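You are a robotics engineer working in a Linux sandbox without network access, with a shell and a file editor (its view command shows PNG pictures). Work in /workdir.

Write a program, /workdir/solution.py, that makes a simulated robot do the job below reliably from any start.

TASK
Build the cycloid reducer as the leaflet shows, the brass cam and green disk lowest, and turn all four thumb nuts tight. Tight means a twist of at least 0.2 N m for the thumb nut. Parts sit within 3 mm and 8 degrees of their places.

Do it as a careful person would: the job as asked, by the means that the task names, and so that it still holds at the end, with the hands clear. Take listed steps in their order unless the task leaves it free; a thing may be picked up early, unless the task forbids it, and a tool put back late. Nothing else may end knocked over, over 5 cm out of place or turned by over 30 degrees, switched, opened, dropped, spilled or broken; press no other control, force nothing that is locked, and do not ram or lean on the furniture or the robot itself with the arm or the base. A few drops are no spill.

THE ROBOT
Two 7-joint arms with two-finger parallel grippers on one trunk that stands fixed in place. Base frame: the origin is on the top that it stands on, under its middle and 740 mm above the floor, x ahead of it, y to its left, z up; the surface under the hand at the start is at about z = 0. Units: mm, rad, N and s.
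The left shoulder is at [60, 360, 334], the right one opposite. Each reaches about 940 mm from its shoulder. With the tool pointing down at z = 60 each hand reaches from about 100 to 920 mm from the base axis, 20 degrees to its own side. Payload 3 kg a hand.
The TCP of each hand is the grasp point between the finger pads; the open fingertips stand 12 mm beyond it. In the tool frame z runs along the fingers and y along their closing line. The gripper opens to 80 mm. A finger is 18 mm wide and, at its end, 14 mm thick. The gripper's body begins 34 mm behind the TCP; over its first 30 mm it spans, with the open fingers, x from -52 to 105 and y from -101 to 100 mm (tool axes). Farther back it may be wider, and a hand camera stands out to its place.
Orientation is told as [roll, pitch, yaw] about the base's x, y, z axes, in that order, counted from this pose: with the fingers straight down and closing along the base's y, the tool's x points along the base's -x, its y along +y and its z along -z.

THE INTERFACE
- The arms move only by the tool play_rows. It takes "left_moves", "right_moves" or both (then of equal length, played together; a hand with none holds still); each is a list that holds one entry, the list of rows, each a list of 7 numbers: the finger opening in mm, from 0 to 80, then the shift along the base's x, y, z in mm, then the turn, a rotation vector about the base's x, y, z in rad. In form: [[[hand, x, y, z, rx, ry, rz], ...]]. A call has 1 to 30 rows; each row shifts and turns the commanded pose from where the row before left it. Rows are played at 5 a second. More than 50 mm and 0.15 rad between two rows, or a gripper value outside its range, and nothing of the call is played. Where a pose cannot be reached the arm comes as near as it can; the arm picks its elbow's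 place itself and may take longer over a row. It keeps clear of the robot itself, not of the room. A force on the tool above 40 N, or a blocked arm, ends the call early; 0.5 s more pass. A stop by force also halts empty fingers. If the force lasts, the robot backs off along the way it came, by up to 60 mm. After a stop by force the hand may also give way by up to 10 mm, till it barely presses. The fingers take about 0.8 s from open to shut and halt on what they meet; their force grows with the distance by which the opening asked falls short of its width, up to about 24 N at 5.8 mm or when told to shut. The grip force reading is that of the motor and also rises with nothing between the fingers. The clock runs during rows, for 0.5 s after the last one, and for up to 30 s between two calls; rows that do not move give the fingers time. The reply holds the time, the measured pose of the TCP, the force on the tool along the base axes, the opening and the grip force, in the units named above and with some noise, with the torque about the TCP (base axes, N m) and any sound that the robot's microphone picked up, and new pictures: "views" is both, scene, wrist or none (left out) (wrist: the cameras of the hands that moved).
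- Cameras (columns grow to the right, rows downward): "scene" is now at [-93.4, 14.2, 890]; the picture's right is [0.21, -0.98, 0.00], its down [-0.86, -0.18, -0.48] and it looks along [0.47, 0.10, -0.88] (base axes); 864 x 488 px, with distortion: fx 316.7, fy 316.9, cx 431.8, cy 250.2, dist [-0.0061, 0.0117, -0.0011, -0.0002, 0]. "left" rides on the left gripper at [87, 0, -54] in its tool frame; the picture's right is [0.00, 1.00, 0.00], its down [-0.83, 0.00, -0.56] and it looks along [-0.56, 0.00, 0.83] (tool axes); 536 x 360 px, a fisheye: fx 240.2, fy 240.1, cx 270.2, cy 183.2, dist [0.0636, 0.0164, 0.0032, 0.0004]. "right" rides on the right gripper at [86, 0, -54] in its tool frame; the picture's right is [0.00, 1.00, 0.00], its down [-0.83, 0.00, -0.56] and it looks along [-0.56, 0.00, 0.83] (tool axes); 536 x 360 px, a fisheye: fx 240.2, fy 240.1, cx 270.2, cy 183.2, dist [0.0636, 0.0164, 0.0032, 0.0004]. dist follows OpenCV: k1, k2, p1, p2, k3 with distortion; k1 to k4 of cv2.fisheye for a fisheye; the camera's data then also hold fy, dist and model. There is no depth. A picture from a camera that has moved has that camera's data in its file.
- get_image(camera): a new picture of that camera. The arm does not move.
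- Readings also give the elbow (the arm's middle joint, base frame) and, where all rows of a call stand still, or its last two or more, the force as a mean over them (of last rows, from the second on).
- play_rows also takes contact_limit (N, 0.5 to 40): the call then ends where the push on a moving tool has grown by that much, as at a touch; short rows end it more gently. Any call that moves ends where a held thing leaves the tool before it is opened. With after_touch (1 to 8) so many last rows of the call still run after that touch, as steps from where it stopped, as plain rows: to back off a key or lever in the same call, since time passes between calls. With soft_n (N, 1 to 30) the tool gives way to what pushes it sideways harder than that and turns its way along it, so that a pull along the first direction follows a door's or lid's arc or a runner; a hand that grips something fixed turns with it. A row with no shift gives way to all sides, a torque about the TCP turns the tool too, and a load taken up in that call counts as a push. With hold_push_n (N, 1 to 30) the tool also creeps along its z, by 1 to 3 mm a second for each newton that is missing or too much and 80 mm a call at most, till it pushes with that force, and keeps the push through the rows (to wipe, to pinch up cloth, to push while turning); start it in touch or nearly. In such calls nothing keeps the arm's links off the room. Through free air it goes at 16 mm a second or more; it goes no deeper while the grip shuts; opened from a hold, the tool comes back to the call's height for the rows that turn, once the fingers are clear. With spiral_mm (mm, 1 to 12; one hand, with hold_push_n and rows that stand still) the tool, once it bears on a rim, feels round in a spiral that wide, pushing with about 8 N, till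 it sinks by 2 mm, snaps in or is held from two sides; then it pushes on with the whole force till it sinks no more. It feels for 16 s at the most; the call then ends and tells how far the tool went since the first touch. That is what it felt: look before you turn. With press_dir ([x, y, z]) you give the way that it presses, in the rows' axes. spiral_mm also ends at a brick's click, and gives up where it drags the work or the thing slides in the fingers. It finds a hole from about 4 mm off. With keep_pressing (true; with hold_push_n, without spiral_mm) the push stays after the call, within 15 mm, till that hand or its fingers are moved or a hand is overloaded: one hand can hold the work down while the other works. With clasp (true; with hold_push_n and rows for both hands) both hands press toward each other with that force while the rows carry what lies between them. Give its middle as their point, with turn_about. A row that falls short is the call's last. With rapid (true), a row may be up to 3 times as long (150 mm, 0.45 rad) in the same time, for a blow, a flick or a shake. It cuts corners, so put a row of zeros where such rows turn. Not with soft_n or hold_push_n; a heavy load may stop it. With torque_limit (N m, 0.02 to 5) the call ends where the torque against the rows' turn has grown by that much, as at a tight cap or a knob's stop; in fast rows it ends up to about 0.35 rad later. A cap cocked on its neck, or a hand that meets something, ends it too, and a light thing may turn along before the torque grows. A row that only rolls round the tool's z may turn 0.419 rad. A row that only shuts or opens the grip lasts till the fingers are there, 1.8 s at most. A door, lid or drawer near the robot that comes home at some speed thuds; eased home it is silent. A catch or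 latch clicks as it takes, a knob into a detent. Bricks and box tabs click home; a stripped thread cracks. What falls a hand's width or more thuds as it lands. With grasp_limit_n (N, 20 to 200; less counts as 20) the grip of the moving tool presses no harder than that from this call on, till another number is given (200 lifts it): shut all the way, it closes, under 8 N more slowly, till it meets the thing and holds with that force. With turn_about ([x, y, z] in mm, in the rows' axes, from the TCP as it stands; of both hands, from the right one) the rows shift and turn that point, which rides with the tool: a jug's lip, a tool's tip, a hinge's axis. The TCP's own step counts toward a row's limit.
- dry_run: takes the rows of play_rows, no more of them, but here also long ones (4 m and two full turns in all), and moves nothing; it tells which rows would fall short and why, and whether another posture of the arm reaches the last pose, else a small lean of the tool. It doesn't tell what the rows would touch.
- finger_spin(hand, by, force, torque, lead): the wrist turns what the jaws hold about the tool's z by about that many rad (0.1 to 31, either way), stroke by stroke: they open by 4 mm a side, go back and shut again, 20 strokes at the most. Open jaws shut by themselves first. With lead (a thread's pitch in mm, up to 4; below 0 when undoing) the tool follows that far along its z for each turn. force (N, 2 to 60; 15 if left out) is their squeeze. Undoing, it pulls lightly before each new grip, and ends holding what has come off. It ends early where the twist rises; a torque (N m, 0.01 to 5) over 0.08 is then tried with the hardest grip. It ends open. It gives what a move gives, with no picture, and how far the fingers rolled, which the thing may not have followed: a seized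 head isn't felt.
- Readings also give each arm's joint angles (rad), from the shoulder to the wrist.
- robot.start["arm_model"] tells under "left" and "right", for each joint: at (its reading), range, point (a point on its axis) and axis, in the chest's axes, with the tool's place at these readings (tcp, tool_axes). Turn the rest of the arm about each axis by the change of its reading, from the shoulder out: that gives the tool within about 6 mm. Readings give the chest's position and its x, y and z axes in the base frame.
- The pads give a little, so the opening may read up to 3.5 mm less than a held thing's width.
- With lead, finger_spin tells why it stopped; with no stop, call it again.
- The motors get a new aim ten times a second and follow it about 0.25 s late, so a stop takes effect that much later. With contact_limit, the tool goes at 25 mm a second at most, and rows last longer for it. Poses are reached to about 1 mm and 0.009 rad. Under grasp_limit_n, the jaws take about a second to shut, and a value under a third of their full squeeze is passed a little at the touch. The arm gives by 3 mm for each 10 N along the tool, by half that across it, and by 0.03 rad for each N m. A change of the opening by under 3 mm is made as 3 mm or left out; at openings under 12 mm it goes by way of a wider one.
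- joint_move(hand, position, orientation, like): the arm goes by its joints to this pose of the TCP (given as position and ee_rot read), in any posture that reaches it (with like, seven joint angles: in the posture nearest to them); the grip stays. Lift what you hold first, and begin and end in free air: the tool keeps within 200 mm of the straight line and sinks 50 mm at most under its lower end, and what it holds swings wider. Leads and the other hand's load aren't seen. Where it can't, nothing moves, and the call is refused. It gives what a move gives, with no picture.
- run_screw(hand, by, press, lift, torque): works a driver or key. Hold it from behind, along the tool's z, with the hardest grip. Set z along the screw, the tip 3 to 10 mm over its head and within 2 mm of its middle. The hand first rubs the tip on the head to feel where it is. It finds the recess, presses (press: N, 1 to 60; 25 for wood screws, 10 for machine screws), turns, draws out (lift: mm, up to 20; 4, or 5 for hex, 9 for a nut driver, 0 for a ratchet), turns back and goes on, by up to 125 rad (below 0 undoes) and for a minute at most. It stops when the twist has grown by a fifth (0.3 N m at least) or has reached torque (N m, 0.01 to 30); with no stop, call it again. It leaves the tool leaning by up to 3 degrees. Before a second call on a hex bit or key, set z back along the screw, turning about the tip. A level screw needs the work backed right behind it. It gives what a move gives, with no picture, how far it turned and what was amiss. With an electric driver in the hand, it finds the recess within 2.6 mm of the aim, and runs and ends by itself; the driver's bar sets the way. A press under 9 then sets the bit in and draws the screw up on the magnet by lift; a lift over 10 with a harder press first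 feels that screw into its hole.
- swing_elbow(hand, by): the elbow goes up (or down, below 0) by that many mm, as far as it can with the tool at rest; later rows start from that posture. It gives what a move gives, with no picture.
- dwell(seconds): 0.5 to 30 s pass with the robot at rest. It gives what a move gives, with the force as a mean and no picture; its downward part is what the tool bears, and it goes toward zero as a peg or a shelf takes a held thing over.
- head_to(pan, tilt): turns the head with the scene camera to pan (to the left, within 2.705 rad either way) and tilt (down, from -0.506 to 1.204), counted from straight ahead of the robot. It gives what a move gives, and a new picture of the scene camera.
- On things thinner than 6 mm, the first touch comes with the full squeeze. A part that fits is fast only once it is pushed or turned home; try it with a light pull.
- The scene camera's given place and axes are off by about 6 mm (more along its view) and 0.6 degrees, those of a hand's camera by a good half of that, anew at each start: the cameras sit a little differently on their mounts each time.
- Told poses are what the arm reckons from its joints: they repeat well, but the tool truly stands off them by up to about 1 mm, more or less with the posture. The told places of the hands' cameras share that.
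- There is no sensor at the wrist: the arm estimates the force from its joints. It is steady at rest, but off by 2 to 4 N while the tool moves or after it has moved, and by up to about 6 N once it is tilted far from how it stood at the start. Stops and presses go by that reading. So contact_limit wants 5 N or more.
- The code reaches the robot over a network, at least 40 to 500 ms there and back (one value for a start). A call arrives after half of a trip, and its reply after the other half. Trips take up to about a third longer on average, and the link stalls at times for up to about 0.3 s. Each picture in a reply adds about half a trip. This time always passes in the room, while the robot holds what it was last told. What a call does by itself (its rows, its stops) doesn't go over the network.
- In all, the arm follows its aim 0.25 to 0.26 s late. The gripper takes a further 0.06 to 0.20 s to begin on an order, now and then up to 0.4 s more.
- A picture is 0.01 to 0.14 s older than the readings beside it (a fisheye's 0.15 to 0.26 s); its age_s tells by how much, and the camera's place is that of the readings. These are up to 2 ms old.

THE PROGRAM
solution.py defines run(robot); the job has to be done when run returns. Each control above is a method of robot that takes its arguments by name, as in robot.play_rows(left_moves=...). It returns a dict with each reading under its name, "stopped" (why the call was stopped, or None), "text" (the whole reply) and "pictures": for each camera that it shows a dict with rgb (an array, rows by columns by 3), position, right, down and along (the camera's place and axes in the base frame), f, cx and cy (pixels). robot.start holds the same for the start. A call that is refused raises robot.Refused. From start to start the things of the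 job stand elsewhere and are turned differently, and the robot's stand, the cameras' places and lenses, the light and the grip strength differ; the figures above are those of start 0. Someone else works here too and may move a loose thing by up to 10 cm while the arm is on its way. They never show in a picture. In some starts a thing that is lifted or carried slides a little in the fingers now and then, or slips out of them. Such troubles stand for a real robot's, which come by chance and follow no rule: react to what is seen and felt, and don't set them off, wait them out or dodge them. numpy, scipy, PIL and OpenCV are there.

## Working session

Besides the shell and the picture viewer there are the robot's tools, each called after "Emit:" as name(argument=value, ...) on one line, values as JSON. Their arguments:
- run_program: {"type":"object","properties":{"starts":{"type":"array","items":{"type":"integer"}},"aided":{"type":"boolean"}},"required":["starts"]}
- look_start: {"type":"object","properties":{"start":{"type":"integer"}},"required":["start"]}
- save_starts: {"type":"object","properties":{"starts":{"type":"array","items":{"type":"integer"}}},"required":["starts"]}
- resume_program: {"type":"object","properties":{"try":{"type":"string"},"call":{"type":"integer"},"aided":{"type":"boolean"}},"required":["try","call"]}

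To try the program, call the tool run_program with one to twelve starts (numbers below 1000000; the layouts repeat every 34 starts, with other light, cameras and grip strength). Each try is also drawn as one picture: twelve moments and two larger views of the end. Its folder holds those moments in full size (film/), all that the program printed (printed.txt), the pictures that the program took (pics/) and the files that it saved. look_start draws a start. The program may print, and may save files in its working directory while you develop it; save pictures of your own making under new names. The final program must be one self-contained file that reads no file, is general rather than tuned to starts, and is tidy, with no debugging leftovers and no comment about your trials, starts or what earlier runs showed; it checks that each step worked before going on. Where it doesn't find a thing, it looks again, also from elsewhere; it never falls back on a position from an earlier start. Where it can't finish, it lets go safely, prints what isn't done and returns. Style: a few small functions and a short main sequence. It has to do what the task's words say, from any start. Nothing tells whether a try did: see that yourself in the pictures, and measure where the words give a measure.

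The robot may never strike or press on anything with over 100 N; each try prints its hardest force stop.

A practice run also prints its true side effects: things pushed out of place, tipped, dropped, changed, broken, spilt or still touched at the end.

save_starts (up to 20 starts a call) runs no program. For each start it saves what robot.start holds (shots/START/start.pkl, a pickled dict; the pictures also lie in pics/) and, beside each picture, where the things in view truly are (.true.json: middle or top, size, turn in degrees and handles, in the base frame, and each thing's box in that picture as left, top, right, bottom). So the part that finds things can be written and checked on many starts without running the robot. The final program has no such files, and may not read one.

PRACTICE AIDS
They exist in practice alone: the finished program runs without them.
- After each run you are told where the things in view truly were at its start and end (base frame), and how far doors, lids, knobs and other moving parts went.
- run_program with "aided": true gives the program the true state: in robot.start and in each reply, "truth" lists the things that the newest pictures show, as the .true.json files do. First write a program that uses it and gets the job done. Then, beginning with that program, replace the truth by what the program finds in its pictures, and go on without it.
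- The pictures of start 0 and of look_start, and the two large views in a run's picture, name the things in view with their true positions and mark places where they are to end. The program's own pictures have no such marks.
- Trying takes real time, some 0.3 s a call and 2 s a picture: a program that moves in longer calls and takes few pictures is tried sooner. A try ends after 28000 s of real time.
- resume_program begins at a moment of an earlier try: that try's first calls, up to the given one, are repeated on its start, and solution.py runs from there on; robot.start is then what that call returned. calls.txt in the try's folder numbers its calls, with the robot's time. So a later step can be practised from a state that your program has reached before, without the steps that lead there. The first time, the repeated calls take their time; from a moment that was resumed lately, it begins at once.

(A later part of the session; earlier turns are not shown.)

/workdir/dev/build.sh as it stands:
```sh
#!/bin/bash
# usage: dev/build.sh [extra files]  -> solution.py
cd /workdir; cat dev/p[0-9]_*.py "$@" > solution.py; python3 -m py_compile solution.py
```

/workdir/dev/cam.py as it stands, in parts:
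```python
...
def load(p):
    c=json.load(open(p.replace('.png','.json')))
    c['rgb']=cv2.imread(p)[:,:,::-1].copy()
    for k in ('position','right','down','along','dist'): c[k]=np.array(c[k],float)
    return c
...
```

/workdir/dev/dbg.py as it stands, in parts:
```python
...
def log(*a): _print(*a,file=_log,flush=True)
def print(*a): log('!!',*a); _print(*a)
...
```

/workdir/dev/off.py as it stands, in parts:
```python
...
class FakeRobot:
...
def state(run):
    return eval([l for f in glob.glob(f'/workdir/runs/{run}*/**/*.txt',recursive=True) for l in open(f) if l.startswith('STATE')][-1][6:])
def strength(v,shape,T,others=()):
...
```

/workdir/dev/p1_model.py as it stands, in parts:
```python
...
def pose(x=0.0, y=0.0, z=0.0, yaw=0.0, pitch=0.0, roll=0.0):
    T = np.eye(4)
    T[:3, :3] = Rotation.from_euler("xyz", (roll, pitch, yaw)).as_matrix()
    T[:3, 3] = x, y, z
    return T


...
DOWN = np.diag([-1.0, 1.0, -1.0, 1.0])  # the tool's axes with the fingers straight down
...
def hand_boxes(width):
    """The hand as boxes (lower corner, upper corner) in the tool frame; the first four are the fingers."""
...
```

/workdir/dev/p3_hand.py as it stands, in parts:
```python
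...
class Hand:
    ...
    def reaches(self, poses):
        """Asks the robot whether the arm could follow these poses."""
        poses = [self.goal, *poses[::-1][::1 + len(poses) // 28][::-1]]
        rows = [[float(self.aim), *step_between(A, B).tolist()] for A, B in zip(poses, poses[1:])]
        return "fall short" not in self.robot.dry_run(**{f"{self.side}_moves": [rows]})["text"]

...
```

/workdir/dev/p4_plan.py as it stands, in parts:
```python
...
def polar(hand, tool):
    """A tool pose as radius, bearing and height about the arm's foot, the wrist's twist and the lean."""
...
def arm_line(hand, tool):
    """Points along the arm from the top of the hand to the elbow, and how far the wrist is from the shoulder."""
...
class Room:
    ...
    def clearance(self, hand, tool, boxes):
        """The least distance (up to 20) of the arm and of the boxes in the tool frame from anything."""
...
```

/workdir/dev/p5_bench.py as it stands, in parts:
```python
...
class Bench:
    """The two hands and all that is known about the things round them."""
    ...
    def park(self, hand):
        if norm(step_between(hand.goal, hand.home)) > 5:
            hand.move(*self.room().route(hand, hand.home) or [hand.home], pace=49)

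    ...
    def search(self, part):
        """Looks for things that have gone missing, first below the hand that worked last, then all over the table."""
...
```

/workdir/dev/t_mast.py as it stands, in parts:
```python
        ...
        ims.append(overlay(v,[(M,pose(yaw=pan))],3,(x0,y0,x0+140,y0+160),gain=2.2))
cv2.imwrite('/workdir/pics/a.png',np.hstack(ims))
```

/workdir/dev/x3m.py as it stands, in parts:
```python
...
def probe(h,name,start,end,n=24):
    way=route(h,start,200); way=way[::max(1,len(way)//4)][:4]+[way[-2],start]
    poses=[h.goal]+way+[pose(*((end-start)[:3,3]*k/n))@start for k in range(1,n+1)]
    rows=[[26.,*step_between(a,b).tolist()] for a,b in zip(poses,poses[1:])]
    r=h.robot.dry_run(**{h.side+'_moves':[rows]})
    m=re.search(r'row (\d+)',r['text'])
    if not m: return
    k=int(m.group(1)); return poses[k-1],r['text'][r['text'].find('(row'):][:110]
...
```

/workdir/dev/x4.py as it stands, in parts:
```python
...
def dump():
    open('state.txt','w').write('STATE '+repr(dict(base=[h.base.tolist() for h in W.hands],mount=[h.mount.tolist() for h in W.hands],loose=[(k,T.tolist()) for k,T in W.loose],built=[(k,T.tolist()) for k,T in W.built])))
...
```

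```bash
cd /workdir; grep -v "pic \|confirm<discover" runs/037_start1/log.txt | sed 's/  */ /g' | cut -c1-200 | sed -n '20,400p' | grep -v "fit \|best_of\|feel_to\|grip \|press_in" | head -120
```

```text
 > install ROLLER call 90
 move FAILED <travel l [ 263.8 118.1 85.8] F [ 0.5 2. 1.2] w 30.7 el 6 ol passed its limit at 40 N (the readings are from after the stop); the commanded pose is now the measured one
 move FAILED <travel l [ 263.7 117.6 87.2] F [-0.2 1.2 1.1] w 30.7 el 5 ol passed its limit at 40 N (the readings are from after the stop); the commanded pose is now the measured one
 > grasp right roller [ 396. 163.1 0. ] polar [621.7 57.3 20. 32.7 -0. -0. ] call 100
 joint_move right [-0.257, -0.583, 0.168, 2.035, 0.093, 1.682, -0.103] None
 joint_move right [1.307, 0.309, -0.333, 1.864, 0.119, 0.991, -1.433] None
 > install ROLLER call 125
 > grasp right roller [ 152.9 89. 0. ] polar [458.5 78.3 20. -33.3 0. 0. ] call 127
 > install ROLLER call 147
 > grasp right roller [ 317.5 397.2 0. ] polar [798. 71.2 22.8 142.6 3.8 -28.4] call 149
!! Trying again: the roller is not quite where it was.
 > install ROLLER call 152
 > grasp right roller [144.1 44.6 -0. ] polar [413.3 78.3 20. 56.8 -0. 0. ] call 157
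!! Trying again: the roller is not quite where it was.
 > install ROLLER call 160
 > grasp right roller [ 426.1 31.8 0. ] polar [536.2 46.9 20. -13.2 -0. 0. ] call 162
 > install ROLLER call 182
 > grasp right roller [ 49.5 63.6 0. ] polar [ 424.8 91.3 22.7 88.7 18.6 17.8] call 184
 > install ROLLER call 205
 > grasp right roller [435.3 -17.9 0. ] polar [507.8 42.3 20. -42.3 -0. -0. ] call 207
 > install ROLLER call 227
 move FAILED <park r [ 463.2 -216.3 452. ] F [ 0.3 0.2 -0.4] w 25.2 el 66 8 (right hand): the arm was blocked (forearm on something outside); the commanded pose is now the measured one
!! Trying again: the right hand did not get to its place.
 > install ROLLER call 228
 move FAILED <park r [ 462.1 -218.6 451.7] F [ 0.3 0. -1.7] w 25.2 el 66 3 (right hand): the arm was blocked (forearm on something outside); the commanded pose is now the measured one
!! Trying again: the right hand did not get to its place.
 > install ROLLER call 229
 move FAILED <park r [ 460.8 -223.3 453.6] F [ 0. -1. -1.5] w 25.2 el 55 stopped in row 3 (right hand): the arm was blocked; the commanded pose is now the measured one
!! Trying again: the right hand did not get to its place.
 > install ROLLER call 230
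 move FAILED <park r [ 457.2 -252. 474.5] F [ 1.2 0.1 -1.1] w 25.2 el 62 stopped in row 4 (right hand): the arm was blocked; the commanded pose is now the measured one
!! Trying again: the right hand did not get to its place.
 > install ROLLER call 231
 move FAILED <park r [ 456.3 -257.1 477.4] F [ 2. -0.7 -0.6] w 25.2 el 50 3 (right hand): the arm was blocked (forearm on something outside); the commanded pose is now the measured one
!! Trying again: the right hand did not get to its place.
 > install ROLLER call 232
 move FAILED <park r [ 446.5 -297.6 507.8] F [ 1.2 1.3 0.7] w 25.2 el 50 stopped in row 4 (right hand): the arm was blocked; the commanded pose is now the measured one
!! Trying again: the right hand did not get to its place.
 > install ROLLER call 233
 > grasp left roller [ 48. -161. -0.] polar [519.7 -91.2 22.7 12.5 -13.9 -21.7] call 236
!! Trying again: the roller is not quite where it was.
 > install ROLLER call 239
 joint_move left [1.456, -0.194, 0.047, 2.489, 0.014, 0.85, 0.012] None
 > grasp left roller [ 269.4 122.1 0. ] polar [318.3 -48.9 22.8 3.9 18.8 21.6] call 258
 move FAILED <grasp l [ 269.7 120. 86.5] F [ 2.4 2.3 1.8] w 30.7 el 5 ol passed its limit at 52 N (the readings are from after the stop); the commanded pose is now the measured one
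!! Trying again: the left hand did not get to its place.
 > install ROLLER call 262
 > grasp left roller [ 269.4 122.1 0. ] polar [318.7 -48.9 22.5 3.9 33.9 38.9] call 264
 move FAILED <grasp l [ 269.9 114.6 77.4] F [ 2.1 -3.2 -7.2] w 30.9 el 10 ol passed its limit at 40 N (the readings are from after the stop); the commanded pose is now the measured one
!! Trying again: the left hand did not get to its place.
 > install ROLLER call 268
 > grasp left roller [ 269.4 122.1 0. ] polar [318.3 -48.9 22.8 3.9 18.8 21.6] call 270
 move FAILED <travel l [ 269.3 125.2 130.6] F [ 1.6 1.5 0. ] w 30.7 el 9 
!! Trying again: the left hand did not get to its place.
 > install ROLLER call 272
 > grasp left roller [ 269.4 122.1 0. ] polar [318.7 -48.9 22.5 3.9 33.9 38.9] call 274
 move FAILED <grasp l [ 268.9 119.5 84.8] F [ 0.6 2.1 0.8] w 30.7 el 10 ol passed its limit at 40 N (the readings are from after the stop); the commanded pose is now the measured one
!! Trying again: the left hand did not get to its place.
 > install ROLLER call 278
 > grasp left roller [ 269.4 122.1 0. ] polar [318.3 -48.9 22.8 3.9 18.8 21.6] call 280
 move FAILED <grasp l [ 269.6 119.8 86.5] F [-0.1 0.8 2.5] w 30.7 el 6 ol passed its limit at 50 N (the readings are from after the stop); the commanded pose is now the measured one
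!! Trying again: the left hand did not get to its place.
 > install ROLLER call 284
 > grasp left roller [ 269.4 122.1 0. ] polar [318.7 -48.9 22.5 3.9 33.9 38.9] call 286
 move FAILED <grasp l [ 269.2 119.9 85.1] F [ 1.8 -0.6 2.8] w 30.9 el 14 ol passed its limit at 40 N (the readings are from after the stop); the commanded pose is now the measured one
!! Trying again: the left hand did not get to its place.
 > install ROLLER call 290
 > grasp left roller [ 269.4 122.1 0. ] polar [318.3 -48.9 22.8 3.9 18.8 21.6] call 292
 move FAILED <grasp l [ 269.8 119.8 86.7] F [ 0.5 0.7 3. ] w 30.7 el 7 ol passed its limit at 40 N (the readings are from after the stop); the commanded pose is now the measured one
!! Trying again: the left hand did not get to its place.
!! Not done: the roller did not go in. Still to fit: roller, roller, roller, brass cam, green disk, steel cam, yellow disk, flange, bearing, cover, nut, nut, nut, nut. No nut is tight yet.
```

```bash
cd /workdir; ls runs/037_start1 runs/037_start1/film; tail -30 runs/037_start1/calls.txt | cut -c1-200
```

```text
runs/037_start1:
calls.txt
film
film.png
log.txt
pics
printed.txt
solution.py
state_0065.pkl
state_0071.pkl
state_0077.pkl
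state_0083.pkl
state_0090.pkl
state_0125.pkl
state_0147.pkl
state_0152.pkl
state_0160.pkl
state_0182.pkl
state_0205.pkl
state_0227.pkl
state_0228.pkl
state_0229.pkl
state_0230.pkl
state_0231.pkl
state_0232.pkl
state_0233.pkl
state_0239.pkl
state_0262.pkl
state_0268.pkl
state_0272.pkl
state_0278.pkl
state_0284.pkl
state_0290.pkl

runs/037_start1/film:
00_0s.png
01_25s.png
02_51s.png
03_74s.png
04_98s.png
05_160s.png
06_200s.png
07_251s.png
08_314s.png
09_386s.png
10_480s.png
11_595s.png
268 555.6 s play_rows
269 557.1 s dry_run
270 557.5 s dry_run
271 557.9 s dry_run
272 560.0 s play_rows
273 561.6 s dry_run
274 561.9 s dry_run
275 562.3 s dry_run
276 564.3 s play_rows
277 565.6 s play_rows
278 567.1 s play_rows
279 568.8 s dry_run
280 569.1 s dry_run
281 569.5 s dry_run
282 571.6 s play_rows
283 572.9 s play_rows
284 574.5 s play_rows
285 576.1 s dry_run
286 576.5 s dry_run
287 576.9 s dry_run
288 578.9 s play_rows
289 580.2 s play_rows
290 581.8 s play_rows
291 583.4 s dry_run
292 583.7 s dry_run
293 584.0 s dry_run
294 586.1 s play_rows
295 587.3 s play_rows
296 589.0 s play_rows
297 594.8 s play_rows
```

View /workdir/runs/037_start1/film.png

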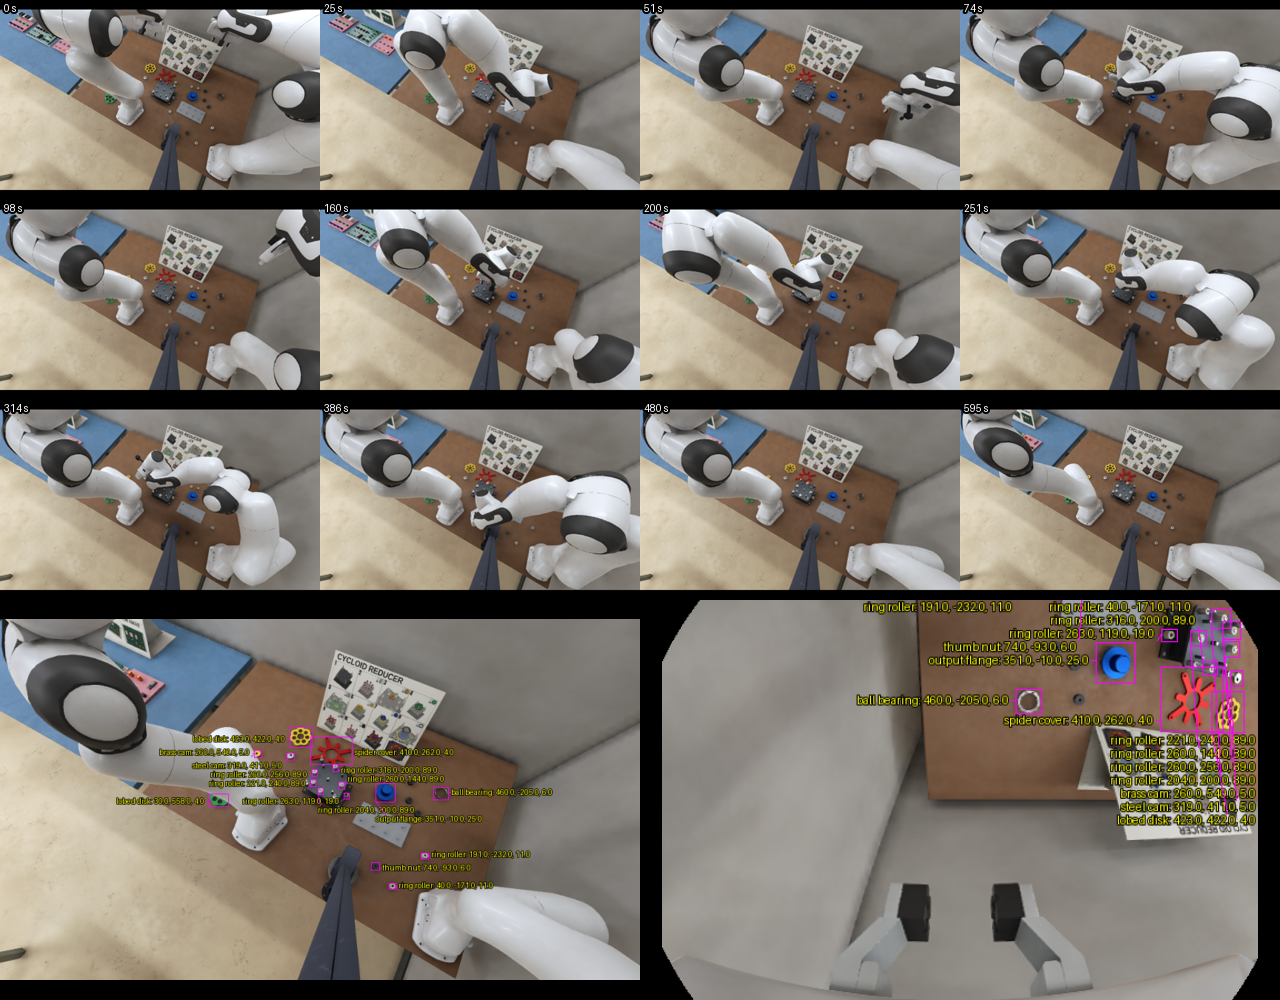

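```bash
cd /workdir; for s in 10 18; do echo "=== $s"; grep -v "pic \|confirm<discover" runs/037_start$s/log.txt | sed 's/  */ /g' | cut -c1-190 | grep -v "fit \|best_of\|feel_to\|grip \|press_in" | head -70; done
```

```text
=== 10
 > survey call 0
 < survey cpu 35
 > install ROLLER call 65
 > grasp left roller [360.4 -53.8 0. ] polar [513.2 -54. 22.9 54. -4.5 28.3] call 67
 > install ROLLER call 86
 reaches NO choose [144.7 -31.2 21.9] fall short: row 22 (row 22: the arm would meet the robot's body; short by 90.0 mm and 0.0 rad; another posture of the ar l [258.2 -56.3 147.5] F [ 0.9 0
 > grasp right roller [145.5 -30.9 0. ] polar [339.5 75.6 21.9 -98.1 -11.4 -8.6] call 90
!! Trying again: the roller is gone.
 > install ROLLER call 95
 joint_move right [0.988, -0.648, 0.452, 2.887, 0.087, 0.71, 0.918] None
 > grasp right roller [169.6 22.9 -0. ] polar [398.1 74.2 21.9 60.9 -13.8 -3.9] call 105
!! Trying again: the roller is gone.
 > install ROLLER call 110
 reaches NO choose [ 167. 24. 22.7] fall short: row 15, 16 (row 15: the arm would meet the robot's body; short by 5.0 mm and 0.0 rad; another posture of the r [158.2 -11. 187.2] F [ 0.8 0.4 
 > grasp left roller [ 124.3 13. 0. ] polar [352.9 -79.5 20. 90.8 -0. 0. ] call 120
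 > install ROLLER call 140
 reaches NO choose [ 165.4 23.7 22.7] fall short: row 16, 17 (row 16: the arm would meet the robot's body; short by 10.0 mm and 0.0 rad; another posture of th r [ 420. -360.4 561.6] F [-0.5 
 > grasp left roller [133.2 -86.5 -0. ] polar [452.4 -80.7 20. 24.4 0. 0. ] call 144
 > install ROLLER call 163
 reaches NO choose [ 165.4 23.7 22.7] fall short: row 16, 17 (row 16: the arm would meet the robot's body; short by 10.0 mm and 0.0 rad; another posture of th r [ 420. -360.4 561.6] F [-0.5 
 > grasp left roller [ 93.1 -176.5 -0. ] polar [537.5 -86.5 20. -3.5 -0. -0. ] call 167
 joint_move left [1.037, 0.059, 0.476, 2.203, -0.035, 0.887, -0.827] None
 > install ROLLER call 188
 reaches NO choose [ 165.4 23.7 22.7] fall short: row 16, 17 (row 16: the arm would meet the robot's body; short by 10.0 mm and 0.0 rad; another posture of th r [ 420. -360.4 561.6] F [-0.5 
 > grasp right roller [ 426.8 -233.9 0. ] polar [387.9 19. 20. 3.5 -0. -0. ] call 192
 > install ROLLER call 211
 reaches NO choose [ 165.4 23.7 22.7] fall short: row 22, 23 (row 22: the arm would meet the robot's body; short by 6.0 mm and 0.0 rad; another posture of the r [ 221.6 38.6 147.7] F [-0.6 1
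 > grasp right roller [ 526. -490.9 0. ] polar [484. -15.7 20. 4.4 0. -0. ] call 214
 joint_move right [-0.257, -0.098, -0.016, 2.382, -0.003, 0.857, -0.867] None
 > install ROLLER call 235
 reaches NO choose [ 165.4 23.7 22.7] fall short: row 14 (row 14: the arm would meet the robot's body; short by 113.0 mm and 0.0 rad; another posture of the a r [ 261.4 55.7 146.6] F [-0.4 1
 reaches NO choose [ 187.8 -362.9 15.6] fall short: row 24, 26 (row 24: the arm would meet the other arm; short by 34.0 mm and 0.07 rad; no clear posture reache l [ 419.8 360.2 559.8] F [ 0.
 reaches NO choose [ 187.1 -363.4 13.5] fall short: row 24, 25, 26 (row 24: the arm would meet the other arm; short by 6.0 mm and 0.017 rad; no clear posture re l [ 419.8 360.2 559.8] F [ 0.
 > grasp right roller [ 166.9 23.1 0. ] polar [398. 73.8 22.4 49.9 -20.6 -1.8] call 240
!! Trying again: the roller is gone.
 > install ROLLER call 245
 joint_move right [1.45, -0.342, -0.035, 2.639, -0.48, 0.92, -1.222] None
 > grasp right roller [222.9 102.4 -0. ] polar [491.8 70.6 22.7 143.1 -3.6 25.5] call 252
!! Trying again: the roller is not quite where it was.
 > install ROLLER call 255
 reaches NO choose [ 167.3 23.5 22.7] fall short: row 21 (row 21: the arm would meet the robot's body; short by 113.0 mm and 0.0 rad; another posture of the a r [ 222.9 103.8 122.9] F [-1.6 
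 reaches NO choose [ 187.8 -362.9 15.6] fall short: row 26 (row 26: the arm would meet the robot's body; short by 100.0 mm and 0.0 rad; no clear posture reaches l [ 419.8 360.2 559.8] F [ 0.
 reaches NO choose [ 187.1 -363.4 13.5] fall short: row 25, 26 (row 25: the arm would meet the other arm; short by 214.0 mm and 0.0 rad; no clear posture reache l [ 419.8 360.2 559.8] F [ 0.
 > grasp left roller [168.8 22.9 -0. ] polar [356.2 -71.5 22.4 -74.7 17.9 -10.2] call 261
 move FAILED <grasp l [ 174.9 17.7 87.1] F [-1.4 1.3 4. ] w 25.2 el 40 ol passed its limit at 40 N (the readings are from after the stop); the commanded pose is now the measured one
!! Trying again: the left hand did not get to its place.
 > install ROLLER call 266
 reaches NO choose [ 167.3 23.5 22.7] fall short: row 16, 17 (row 16: the arm would meet the robot's body; short by 11.0 mm and 0.0 rad; another posture of th r [ 419.8 -359.8 559.8] F [ 0.9
 reaches NO choose [ 187.8 -362.9 15.6] fall short: row 26 (row 26: the arm would meet the robot's body; short by 100.0 mm and 0.0 rad; no clear posture reaches l [ 420.6 360.8 558.7] F [ 0.
 reaches NO choose [ 187.1 -363.4 13.5] fall short: row 25, 26 (row 25: the arm would meet the other arm; short by 212.0 mm and 0.0 rad; no clear posture reache l [ 420.6 360.8 558.7] F [ 0.
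 > grasp left roller [168.8 22.9 -0. ] polar [350.3 -73. 22.4 101.3 17.2 -11.5] call 272
 joint_move left [0.979, -0.648, 0.452, 2.908, -0.08, 0.66, 1.145] None
 < install cpu 28
 > install ROLLER call 293
 reaches NO choose [ 187.8 -362.9 15.6] fall short: row 10 (row 10: the arm would meet the robot's body; short by 100.0 mm and 0.0 rad; no clear posture reaches l [297.4 -32.3 147.7] F [ 2.4
 reaches NO choose [ 187.1 -363.4 13.5] fall short: row 9, 10 (row 9: the arm would meet the other arm; short by 213.0 mm and 0.0 rad; no clear posture reaches l [297.4 -32.3 147.7] F [ 2.4 
 > grasp left nut [ 261.2 -422.7 -0. ] polar [807. -75.6 16.3 35.4 -2.4 -14.1] call 296
 > put_aside call 306
 > install ROLLER call 313
 reaches NO choose [ 186.1 -362.4 15.6] fall short: row 9, 10, 11 (row 9: the arm would meet the robot's body; short by 4.0 mm and 0.017 rad; no clear posture r l [ 399.6 -117.4 61.3] F [ 1.
 reaches NO choose [ 185.4 -362.8 13.5] fall short: row 10, 11 (row 10: the arm would meet the other arm; short by 214.0 mm and 0.0 rad; no clear posture reache l [ 399.6 -117.4 61.3] F [ 1.
!! Not done: the roller cannot be reached. Still to fit: roller, brass cam, green disk, steel cam, yellow disk, flange, bearing, cover, nut, nut, nut, nut. No nut is tight yet.
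=== 18
 > survey call 0
 joint_move right [-0.286, -0.536, 0.113, 2.787, 0.253, 0.932, 1.223] None
 < survey cpu 38
 > install ROLLER call 67
 > grasp right roller [ 302.4 -316.1 0. ] polar [247.9 9.9 23. -88.7 27.7 29. ] call 91
!! Trying again: the roller is not on its seat.
 > install ROLLER call 111
 > grasp left roller [ 259.6 -144.7 81.2] polar [542.7 -68.5 101.2 1.1 0.7 -0. ] call 114
 > install ROLLER call 133
 > grasp right roller [ 320.4 -411.5 0. ] polar [267.2 -11.1 22.8 -33.9 -5.5 28.1] call 136
 > install ROLLER call 155
 > grasp right roller [ 467.9 -367.8 0. ] polar [407.2 -1.2 21.9 -10.1 8.2 -11.7] call 157
 > install ROLLER call 178
 > grasp right roller [ 153.5 -507.2 -0. ] polar [176.7 -57.6 22.5 -43.7 -1.2 51.6] call 180
!! Trying again: the roller is gone.
 > install ROLLER call 186
 > grasp right roller [ 152.9 -507.1 0. ] polar [176.1 -57.6 23. -32.4 -8.7 39.1] call 191
 > install ROLLER call 210
 > grasp right roller [ 468.7 -471.6 0. ] polar [422.6 -15.4 22.7 4.2 19.5 -16.9] call 212
 > install ROLLER call 231
 > grasp right roller [ 376.6 -578.5 0. ] polar [386.1 -34.4 23. 0.6 -28.7 28. ] call 233
!! Trying again: the roller is not on its seat.
 > install ROLLER call 252
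 > grasp left roller [ 202.9 -200.6 82.2] polar [578.7 -75.7 102.2 -3.3 0. 0.5] call 255
 > install ROLLER call 275
 > grasp right roller [ 334.3 -736.7 -0. ] polar [467.6 -53.8 23. -2.5 -27.1 29.6] call 278
 > install ROLLER call 298
 reaches NO choose [ 135.9 -232.9 21. ] fall short: row 20, 21, 22, 23 (row 20: the arm would meet the other arm; short by 98.0 mm and 0.017 rad; no clear postu l [ 419.9 360.5 559.2] F [-0.
 reaches NO choose [ 146. -229.8 21.8] fall short: row 19, 20, 21, 22 (row 19: the arm would meet the other arm; short by 82.0 mm and 0.0 rad; no clear posture l [ 419.9 360.5 559.2] F [-0.2
 reaches NO choose [ 167.9 -301.8 15. ] fall short: row 23, 24 (row 23: the arm would meet the other arm; short by 229.0 mm and 0.0 rad; no clear posture reache l [ 419.9 360.5 559.2] F [-0.
 > grasp left green disk [ 82.8 -144.3 -0. ] polar [529.9 -85.5 17. -10.9 0. -0. ] call 303
 > put_aside call 313
 < install cpu 33
 > install ROLLER call 320
 reaches NO choose [ 136.1 -232.3 21. ] fall short: row 20, 21, 22, 23 (row 20: the arm would meet the other arm; short by 96.0 mm and 0.052 rad; no clear postu l [ 550.2 26.9 60.1] F [ 0.1 
 reaches NO choose [ 167.8 -296.8 15. ] fall short: row 14, 15 (row 14: the arm would meet the other arm; short by 227.0 mm and 0.0 rad; no clear posture reache l [ 550.2 26.9 60.1] F [ 0.1 
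!! Not done: the roller cannot be reached. Still to fit: roller, brass cam, green disk, steel cam, yellow disk, flange, bearing, cover, nut, nut, nut, nut. No nut is tight yet.
```

```bash
cd /workdir; W=170; grep -n -A8 "grasp right roller \[ 166.9\|grasp right roller \[169.6" runs/037_start10/log.txt | cut -c1-170 | head -30; grep -B9 "not on its seat" runs/037_start18/log.txt | cut -c1-220; cat dev/sheet.py
```

```text
76:  > grasp right roller [169.6  22.9  -0. ] polar [398.1  74.2  21.9  60.9 -13.8  -3.9] call 105
77-    pic 108 right
78-    pic 110 right
79-    fit confirm<grasp roller 0.00 [ 0.  0.  0.  0.  0.  0.] at [173.6  26.9  -0. ]
80-!! Trying again: the roller is gone.
81-  > install ROLLER call 110
82-    pic 113 right
83-    pic 116 right
84-    fit confirm<notice roller 0.50 [ 0.1 -0.4  0.   0.  -0.   0. ] at [134.8 -86.8  -0. ]
--
182:  > grasp right roller [ 166.9   23.1    0. ] polar [398.   73.8  22.4  49.9 -20.6  -1.8] call 240
183-    pic 243 right
184-    pic 245 right
185-    fit confirm<grasp roller 0.00 [ 0.  0.  0. -0.  0. -0.] at [ 171.6   26.2    0. ]
186-!! Trying again: the roller is gone.
187-  > install ROLLER call 245
188-    joint_move right [1.45, -0.342, -0.035, 2.639, -0.48, 0.92, -1.222] None
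189-    pic 250 right
190-    fit confirm<discover roller 0.81 [-0.1 -1.6 -0.  -0.   0.   0. ] at [222.9 102.4  -0. ]
    pic 105 right
    fit inspect roller 0.64 [ 0.1 -0.1 -0.  -0.2 -0.5 -0. ] at [-12.2  -0.   19.2]
    fit inspect roller 0.51 [-0.1 -0.6  0.2 -0.6 -0.1  0. ] at [-18.8  -0.6  21.9]
    fit true_seat BASE 0.71 [ 0.2 -0.3 -0.   0.1 -0.   0. ] at [ 260.2 -200.    -0.2]
    feel_to [ 0.2 -0.4 19.1  0.  -0.2 -0. ] r [ 260.1 -141.5  121.5] F [-0.8  0.   1.8] w 16.9 el 27 l changed by as much as was asked; the commanded pose now lies on the row's line, as far along as the tool got
    press_in  r [ 259.4 -141.   100.5] F [ 0.3  1.8  2.9] w 16.9 el 51 2 (right hand): it sank and bears again, or is held from two sides; the commanded pose is now the measured one
    pic 111 right
    best_of check_seat roller [1]/9
    fit check_seat roller 0.57 [-0.6  0.5  0.4 -0.7 -0.2  0. ] at [ 259.6 -144.7   81.2]
!! Trying again: the roller is not on its seat.
--
    fit inspect roller 0.42 [-0.6 -0.1  0.2 -0.1  1.1 -0. ] at [-19.5  -0.2  24.7]
    pic 247 right
    fit inspect roller 0.63 [-0.   0.2  0.1  0.5  0.3 -0. ] at [-13.    0.1  18.7]
    fit inspect roller 0.40 [-0.1 -0.   0.   0.4 -0.2 -0. ] at [-22.    0.   25.4]
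    fit true_seat BASE 0.59 [-0.4 -0.4  0.7  0.  -0.1 -0.2] at [ 259.6 -200.1    0.5]
    feel_to [-0.4 -0.  -0.   0.1  0.   0.2] r [ 204.8 -199.1  103.1] F [-1.4  0.8 -1. ] w 17.2 el 12 
    pic 252 right
    best_of check_seat roller [0]/9
    fit check_seat roller 0.58 [-0.8 -0.3  3.8  0.5 -0.  -0.2] at [ 202.9 -200.6   82.2]
!! Trying again: the roller is not on its seat.
import cv2,glob,sys,numpy as np
# sheet.py run first last cols [scale] [x0 y0 x1 y1]
fs=sorted(glob.glob(f'runs/{sys.argv[1]}*/pics/*.png')); fs=[f for f in fs if 'scene' not in f]
a,b,c=map(int,sys.argv[2:5]); fs=fs[a:b or None]; k=float(sys.argv[5]) if len(sys.argv)>5 else 1
box=list(map(int,sys.argv[6:10])) or [0,0,536,360]
ims=[cv2.resize(np.clip(cv2.imread(f)[box[1]:box[3],box[0]:box[2]]*1.3,0,255).astype('uint8'),None,fx=k,fy=k,interpolation=cv2.INTER_CUBIC) for f in fs]
for i,f in zip(ims,fs): cv2.putText(i,f.split('/')[-1][:-4],(5,15),0,.5,(0,255,255),1)
while len(ims)%c: ims.append(ims[0]*0)
cv2.imwrite('pics/a.png',np.vstack([np.hstack(ims[i:i+c]) for i in range(0,len(ims),c)]))
```

```bash
cd /workdir; cat > dev/pk.py <<'E'
import cv2,glob,sys,numpy as np
# pk.py cols scale x0,y0,x1,y1 RUN_startN:call ...   -> pics/a.png ; call = program call number as in log.txt
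c,k=int(sys.argv[1]),float(sys.argv[2]); box=list(map(int,sys.argv[3].split(','))); ims=[]
for a in sys.argv[4:]:
    run,calls=a.split(':'); d=f'/workdir/runs/{run}'
    L=[l.split()[1] for l in open(d+'/log.txt') if l.startswith('    pic ')]
    fs=[f for f in sorted(glob.glob(d+'/pics/*.png')) if '/000_' not in f]
    for n in calls.split(','):
        f=fs[L.index(n)]; print(n,f)
        i=cv2.resize(np.clip(cv2.imread(f)[box[1]:box[3],box[0]:box[2]]*1.3,0,255).astype('uint8'),None,fx=k,fy=k,interpolation=cv2.INTER_CUBIC)
        cv2.putText(i,f'{run}:{n}',(5,15),0,.5,(0,255,255),1); ims.append(i)
while len(ims)%c: ims.append(ims[0]*0)
cv2.imwrite('/workdir/pics/a.png',np.vstack([np.hstack(ims[i:i+c]) for i in range(0,len(ims),c)]))
E
python3 dev/pk.py 3 1.5 120,30,420,300 037_start10:108,110,245 037_start18:105,111,252
```

```text
108 /workdir/runs/037_start10/pics/135_right.png
110 /workdir/runs/037_start10/pics/137_right.png
245 /workdir/runs/037_start10/pics/287_right.png
105 /workdir/runs/037_start18/pics/133_right.png
111 /workdir/runs/037_start18/pics/140_right.png
252 /workdir/runs/037_start18/pics/294_right.png
```

View /workdir/pics/a.png

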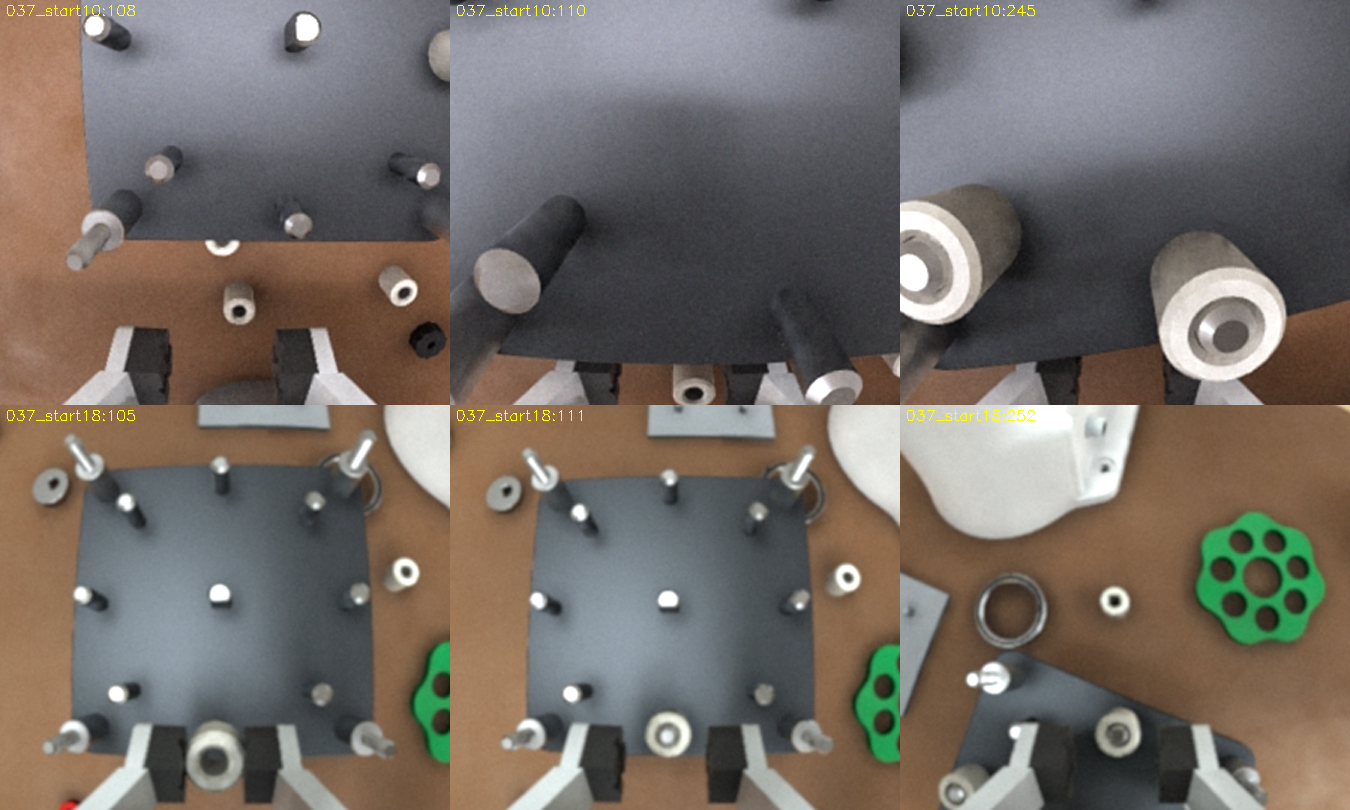

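```bash
cd /workdir
cat > dev/x_probe.py <<'E'


def main(robot):
    import pickle
    bench=Bench(robot); seed=int(abs(robot.start['right_position'][0]*10+robot.start['left_position'][1]*7))%100000; rng=np.random.default_rng(seed)
    for h in bench.hands: h.home=pose(500,h.shoulder[1],560)@DOWN
    for h in bench.hands: bench.park(h)
    room=bench.room(); out=[]
    while len(out)<900:
        foot=rng.integers(2); side=1 if foot==0 else -1
        hand=bench.hands[rng.integers(2)]; own=hand is bench.hands[foot]
        r,b=rng.uniform(85,215),rng.uniform(-1.0,1.7) if not own else rng.uniform(-1.7,1.7)
        xy=bench.hands[foot].shoulder+r*np.array([cos(b),-side*sin(b)])
        pitch=rng.uniform(-.45,.95); roll=rng.choice([0,0,rng.uniform(-.4,.4)]); w=float(rng.choice([30,80]))
        T=pose(*xy,rng.uniform(14,24),rng.uniform(-pi,pi))@pose(pitch=pitch)@pose(roll=roll)@DOWN
        c=room.clearance(hand,T,hand_boxes(w)); st=arm_line(hand,T)[1]
        if c<-8 or st<225 or st>712 or abs(polar(hand,T)[3])>2.75: continue
        if c>=20 and st>260 and rng.random()<.5: continue
        hand.aim=w; hover=T@pose(z=-100)
        route=room.route(hand,hover)
        if not route: continue
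        ok=hand.reaches(route+[T@pose(z=-50),T])
        out.append((hand.side,foot,T,w,c,st,ok,robot.last_dry))
        if len(out)%50==0: pickle.dump(out,open('probe.pkl','wb'))
E
dev/build.sh dev/dbg.py dev/x_probe.py
```

```text
(no output)
```

Emit:
run_program(starts=[0,10,18,4], aided=true)

```text
start 0: the program ran to its end; ended at 94 s after 902 calls; force stops 0; side effects: none; picture: runs/038_start0/film.png
truly, at the start (base frame, mm): ring roller middle [474.0, -75.0, 11.0], turned -143.0 degrees; ring roller middle [381.0, 250.0, 11.0], turned 65.0 degrees; ring roller middle [483.0, -258.0, 11.0], turned 158.0 degrees; ring roller middle [174.0, -188.0, 11.0], turned 86.0 degrees; ring roller middle [186.0, 186.0, 11.0], turned -83.0 degrees; ring roller middle [138.0, 151.0, 11.0], turned 52.0 degrees; ring roller middle [202.0, 67.0, 11.0], turned -37.0 degrees; ring roller middle [514.0, 67.0, 11.0], turned 7.0 degrees; brass cam middle [202.0, 590.0, 5.0], turned 43.0 degrees; lobed disk middle [354.0, 548.0, 4.0], turned -170.0 degrees; steel cam middle [478.0, 193.0, 5.0], turned 58.0 degrees; lobed disk middle [247.0, 388.0, 4.0], turned -9.0 degrees; output flange middle [418.0, 49.0, 25.0], turned 168.0 degrees; ball bearing middle [91.0, -165.0, 6.0], turned -36.0 degrees; spider cover middle [419.0, 356.0, 4.0], turned -168.0 degrees; thumb nut middle [262.0, -329.0, 6.0], turned -37.0 degrees
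truly, at the end (base frame, mm): ring roller middle [474.0, -75.0, 11.0], turned -143.0 degrees; ring roller middle [381.0, 250.0, 11.0], turned 65.0 degrees; ring roller middle [483.0, -258.0, 11.0], turned 158.0 degrees; ring roller middle [174.0, -188.0, 11.0], turned 86.0 degrees; ring roller middle [186.0, 186.0, 11.0], turned -83.0 degrees; ring roller middle [138.0, 151.0, 11.0], turned 52.0 degrees; ring roller middle [202.0, 67.0, 11.0], turned -37.0 degrees; ring roller middle [514.0, 67.0, 11.0], turned 7.0 degrees; brass cam middle [202.0, 590.0, 5.0], turned 43.0 degrees; lobed disk middle [354.0, 548.0, 4.0], turned -170.0 degrees; steel cam middle [478.0, 193.0, 5.0], turned 58.0 degrees; lobed disk middle [247.0, 388.0, 4.0], turned -9.0 degrees; output flange middle [418.0, 49.0, 25.0], turned 168.0 degrees; ball bearing middle [91.0, -165.0, 6.0], turned -36.0 degrees; spider cover middle [419.0, 356.0, 4.0], turned -168.0 degrees; thumb nut middle [262.0, -329.0, 6.0], turned -37.0 degrees
calls 902 cpu 30

start 10: the program ran to its end; ended at 474 s after 902 calls; force stops 0; side effects: none; picture: runs/038_start10/film.png
truly, at the start (base frame, mm): ring roller middle [123.0, 13.0, 11.0], turned 51.0 degrees; ring roller middle [188.0, -361.0, 9.0], turned -56.0 degrees; ring roller middle [426.0, -233.0, 11.0], turned 57.0 degrees; ring roller middle [145.0, -31.0, 11.0], turned -100.0 degrees; ring roller middle [359.0, -54.0, 11.0], turned -134.0 degrees; ring roller middle [134.0, -87.0, 11.0], turned 121.0 degrees; ring roller middle [94.0, -177.0, 11.0], turned -156.0 degrees; ring roller middle [524.0, -489.0, 11.0], turned -159.0 degrees; brass cam middle [391.0, 184.0, 5.0], turned -19.0 degrees; lobed disk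 middle [214.0, 220.0, 4.0], turned 53.0 degrees; steel cam middle [431.0, -45.0, 5.0], turned 109.0 degrees; lobed disk middle [169.0, 496.0, 4.0], turned -42.0 degrees; output flange middle [384.0, 41.0, 25.0], turned -162.0 degrees; ball bearing middle [389.0, -376.0, 6.0], turned 3.0 degrees; spider cover middle [434.0, 306.0, 4.0], turned -95.0 degrees; thumb nut middle [84.0, -126.0, 6.0], turned 3.0 degrees
truly, at the end (base frame, mm): ring roller middle [123.0, 13.0, 11.0], turned 51.0 degrees; ring roller middle [188.0, -361.0, 9.0], turned -56.0 degrees; ring roller middle [426.0, -233.0, 11.0], turned 57.0 degrees; ring roller middle [145.0, -31.0, 11.0], turned -100.0 degrees; ring roller middle [359.0, -54.0, 11.0], turned -134.0 degrees; ring roller middle [134.0, -87.0, 11.0], turned 121.0 degrees; ring roller middle [94.0, -177.0, 11.0], turned -156.0 degrees; ring roller middle [524.0, -489.0, 11.0], turned -159.0 degrees; brass cam middle [391.0, 184.0, 5.0], turned -19.0 degrees; lobed disk middle [214.0, 220.0, 4.0], turned 53.0 degrees; steel cam middle [431.0, -45.0, 5.0], turned 109.0 degrees; lobed disk middle [169.0, 496.0, 4.0], turned -42.0 degrees; output flange middle [384.0, 41.0, 25.0], turned -162.0 degrees; ball bearing middle [389.0, -376.0, 6.0], turned 3.0 degrees; spider cover middle [434.0, 306.0, 4.0], turned -95.0 degrees; thumb nut middle [84.0, -126.0, 6.0], turned 3.0 degrees
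calls 902 cpu 31

start 18: the program ran to its end; ended at 399 s after 902 calls; force stops 0; side effects: none; picture: runs/038_start18/film.png
truly, at the start (base frame, mm): ring roller middle [334.0, -738.0, 11.0], turned 133.0 degrees; ring roller middle [321.0, -412.0, 11.0], turned 50.0 degrees; ring roller middle [302.0, -316.0, 11.0], turned 158.0 degrees; ring roller middle [469.0, -474.0, 11.0], turned 16.0 degrees; ring roller middle [377.0, -580.0, 11.0], turned -107.0 degrees; ring roller middle [141.0, -232.0, 11.0], turned -75.0 degrees; ring roller middle [469.0, -368.0, 11.0], turned -163.0 degrees; ring roller middle [153.0, -508.0, 11.0], turned -111.0 degrees; brass cam middle [400.0, 211.0, 5.0], turned -1.0 degrees; lobed disk middle [82.0, -143.0, 4.0], turned -77.0 degrees; steel cam middle [392.0, -304.0, 5.0], turned -155.0 degrees; lobed disk middle [133.0, 150.0, 4.0], turned -146.0 degrees; output flange middle [492.0, -621.0, 25.0], turned -175.0 degrees; ball bearing middle [173.0, -298.0, 6.0], turned 119.0 degrees; spider cover middle [334.0, 7.0, 4.0], turned 159.0 degrees; thumb nut middle [443.0, -539.0, 6.0], turned -52.0 degrees
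truly, at the end (base frame, mm): ring roller middle [334.0, -738.0, 11.0], turned 133.0 degrees; ring roller middle [321.0, -412.0, 11.0], turned 50.0 degrees; ring roller middle [302.0, -316.0, 11.0], turned 158.0 degrees; ring roller middle [469.0, -474.0, 11.0], turned 16.0 degrees; ring roller middle [377.0, -580.0, 11.0], turned -107.0 degrees; ring roller middle [141.0, -232.0, 11.0], turned -75.0 degrees; ring roller middle [469.0, -368.0, 11.0], turned -163.0 degrees; ring roller middle [153.0, -508.0, 11.0], turned -111.0 degrees; brass cam middle [400.0, 211.0, 5.0], turned -1.0 degrees; lobed disk middle [82.0, -143.0, 4.0], turned -77.0 degrees; steel cam middle [392.0, -304.0, 5.0], turned -155.0 degrees; lobed disk middle [133.0, 150.0, 4.0], turned -146.0 degrees; output flange middle [492.0, -621.0, 25.0], turned -175.0 degrees; ball bearing middle [173.0, -298.0, 6.0], turned 119.0 degrees; spider cover middle [334.0, 7.0, 4.0], turned 159.0 degrees; thumb nut middle [443.0, -539.0, 6.0], turned -52.0 degrees
calls 902 cpu 30

start 4: the program ran to its end; ended at 456 s after 902 calls; force stops 0; side effects: none; picture: runs/038_start4/film.png
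truly, at the start (base frame, mm): ring roller middle [401.0, -164.0, 11.0], turned -122.0 degrees; ring roller middle [417.0, 18.0, 11.0], turned 136.0 degrees; ring roller middle [282.0, -313.0, 11.0], turned 122.0 degrees; ring roller middle [373.0, -363.0, 11.0], turned 125.0 degrees; ring roller middle [491.0, 21.0, 11.0], turned 132.0 degrees; ring roller middle [470.0, -254.0, 11.0], turned -8.0 degrees; ring roller middle [296.0, 221.0, 11.0], turned -121.0 degrees; brass cam middle [88.0, 188.0, 5.0], turned 170.0 degrees; lobed disk middle [390.0, 258.0, 4.0], turned -83.0 degrees; steel cam middle [69.0, 64.0, 5.0], turned -5.0 degrees; lobed disk middle [272.0, 575.0, 4.0], turned 154.0 degrees; output flange middle [461.0, 116.0, 25.0], turned -112.0 degrees; ball bearing middle [402.0, -71.0, 6.0], turned -80.0 degrees; spider cover middle [511.0, 451.0, 4.0], turned 163.0 degrees; thumb nut middle [477.0, -65.0, 6.0], turned -166.0 degrees; thumb nut middle [415.0, -288.0, 6.0], turned -147.0 degrees
truly, at the end (base frame, mm): ring roller middle [401.0, -164.0, 11.0], turned -122.0 degrees; ring roller middle [417.0, 18.0, 11.0], turned 136.0 degrees; ring roller middle [282.0, -313.0, 11.0], turned 122.0 degrees; ring roller middle [373.0, -363.0, 11.0], turned 125.0 degrees; ring roller middle [491.0, 21.0, 11.0], turned 132.0 degrees; ring roller middle [470.0, -254.0, 11.0], turned -8.0 degrees; ring roller middle [296.0, 221.0, 11.0], turned -121.0 degrees; ring roller middle [74.0, 18.0, 11.0], turned 40.0 degrees; brass cam middle [88.0, 188.0, 5.0], turned 170.0 degrees; lobed disk middle [390.0, 258.0, 4.0], turned -83.0 degrees; steel cam middle [69.0, 64.0, 5.0], turned -5.0 degrees; lobed disk middle [272.0, 575.0, 4.0], turned 154.0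 degrees; output flange middle [461.0, 116.0, 25.0], turned -112.0 degrees; ball bearing middle [402.0, -71.0, 6.0], turned -80.0 degrees; spider cover middle [511.0, 451.0, 4.0], turned 163.0 degrees; thumb nut middle [477.0, -65.0, 6.0], turned -166.0 degrees
calls 902 cpu 31
```

```bash
cd /workdir; cat > dev/t_probe.py <<'E'
from off import *
import re
D=[x for f in glob.glob('/workdir/runs/038_start*/probe.pkl') for x in pickle.load(open(f,'rb'))]
B=Bench(FakeRobot(0)); H={h.side:h for h in B.hands}
print(len(D)); 
for x in D[:3]+[x for x in D if not x[6]][:4]: print(x[0],x[1],x[2][:3,3],x[6],x[7][:600].replace('\n','|'))
C=Counter()
for s,foot,T,w,c,st,ok,txt in D:
    own=(s=='left')==(foot==0)
    why=re.search(r'\(row \d+: ([^;]*);',txt); end='ok' if ok else 'other posture' if 'another posture' in txt else 'no posture' if 'no clear posture' in txt else '?'
    C[own,end,why and why.group(1)]+=1
for k,v in sorted(C.items(),key=str): print(k,v)
E
cd dev; python3 t_probe.py
```

```text
3600
left 1 [ 188.41 -293.49   15.33] False left hand would fall short: row 24, 25 (row 24: the arm would meet the robot's body; short by 8.0 mm and 0.0 rad; no clear posture reaches the last pose from here; it does with the tool turned by [-0.227, 0.07, 0.105] rad about the base axes)
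left 0 [257.05 421.36  19.54] True every row is in reach
left 1 [ 227.38 -355.72   20.75] False left hand would fall short: row 14, 15 (row 14: the arm would meet the robot's body; short by 15.0 mm and 0.07 rad; no clear posture reaches the last pose from here; it does with the tool turned by [-0.017, 0.471, -0.244] rad about the base axes)
left 1 [ 188.41 -293.49   15.33] False left hand would fall short: row 24, 25 (row 24: the arm would meet the robot's body; short by 8.0 mm and 0.0 rad; no clear posture reaches the last pose from here; it does with the tool turned by [-0.227, 0.07, 0.105] rad about the base axes)
left 1 [ 227.38 -355.72   20.75] False left hand would fall short: row 14, 15 (row 14: the arm would meet the robot's body; short by 15.0 mm and 0.07 rad; no clear posture reaches the last pose from here; it does with the tool turned by [-0.017, 0.471, -0.244] rad about the base axes)
left 1 [ 150.6  -197.79   15.58] False left hand would fall short: row 20, 21, 22, 23 (row 20: the arm would meet the other arm; short by 14.0 mm and 0.017 rad; another posture of the arm reaches the last pose)
right 0 [183.22 235.34  20.14] False right hand would fall short: row 22, 23, 24 (row 22: the arm would meet the other arm; short by 214.0 mm and 0.0 rad; no clear posture reaches the last pose from here; it does with the tool turned by [0.14, 0.471, -0.192] rad about the base axes)
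(np.False_, 'no posture', "the arm would meet the robot's body") 883
(np.False_, 'no posture', 'joint 1, 2 at its end (1 is at the shoulder)') 4
(np.False_, 'no posture', 'joint 1, 5 at its end (1 is at the shoulder)') 1
(np.False_, 'no posture', 'joint 2, 4 at its end (1 is at the shoulder)') 1
(np.False_, 'no posture', 'joint 6 at its end (1 is at the shoulder)') 2
(np.False_, 'no posture', 'joint 6, 7 at its end (1 is at the shoulder)') 5
(np.False_, 'no posture', 'the arm is stretched') 80
(np.False_, 'no posture', 'the arm would meet the other arm') 932
(np.False_, 'ok', None) 647
(np.False_, 'other posture', "the arm would meet the robot's body") 17
(np.False_, 'other posture', 'joint 1, 2 at its end (1 is at the shoulder)') 17
(np.False_, 'other posture', 'joint 1, 2, 5 at its end (1 is at the shoulder)') 1
(np.False_, 'other posture', 'joint 6 at its end (1 is at the shoulder)') 1
(np.False_, 'other posture', 'joint 6, 7 at its end (1 is at the shoulder)') 2
(np.False_, 'other posture', 'the arm is stretched') 19
(np.False_, 'other posture', 'the arm would meet the other arm') 102
(np.True_, 'no posture', "the arm would meet the robot's body") 145
(np.True_, 'ok', None) 724
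(np.True_, 'other posture', "the arm would meet the robot's body") 17
```

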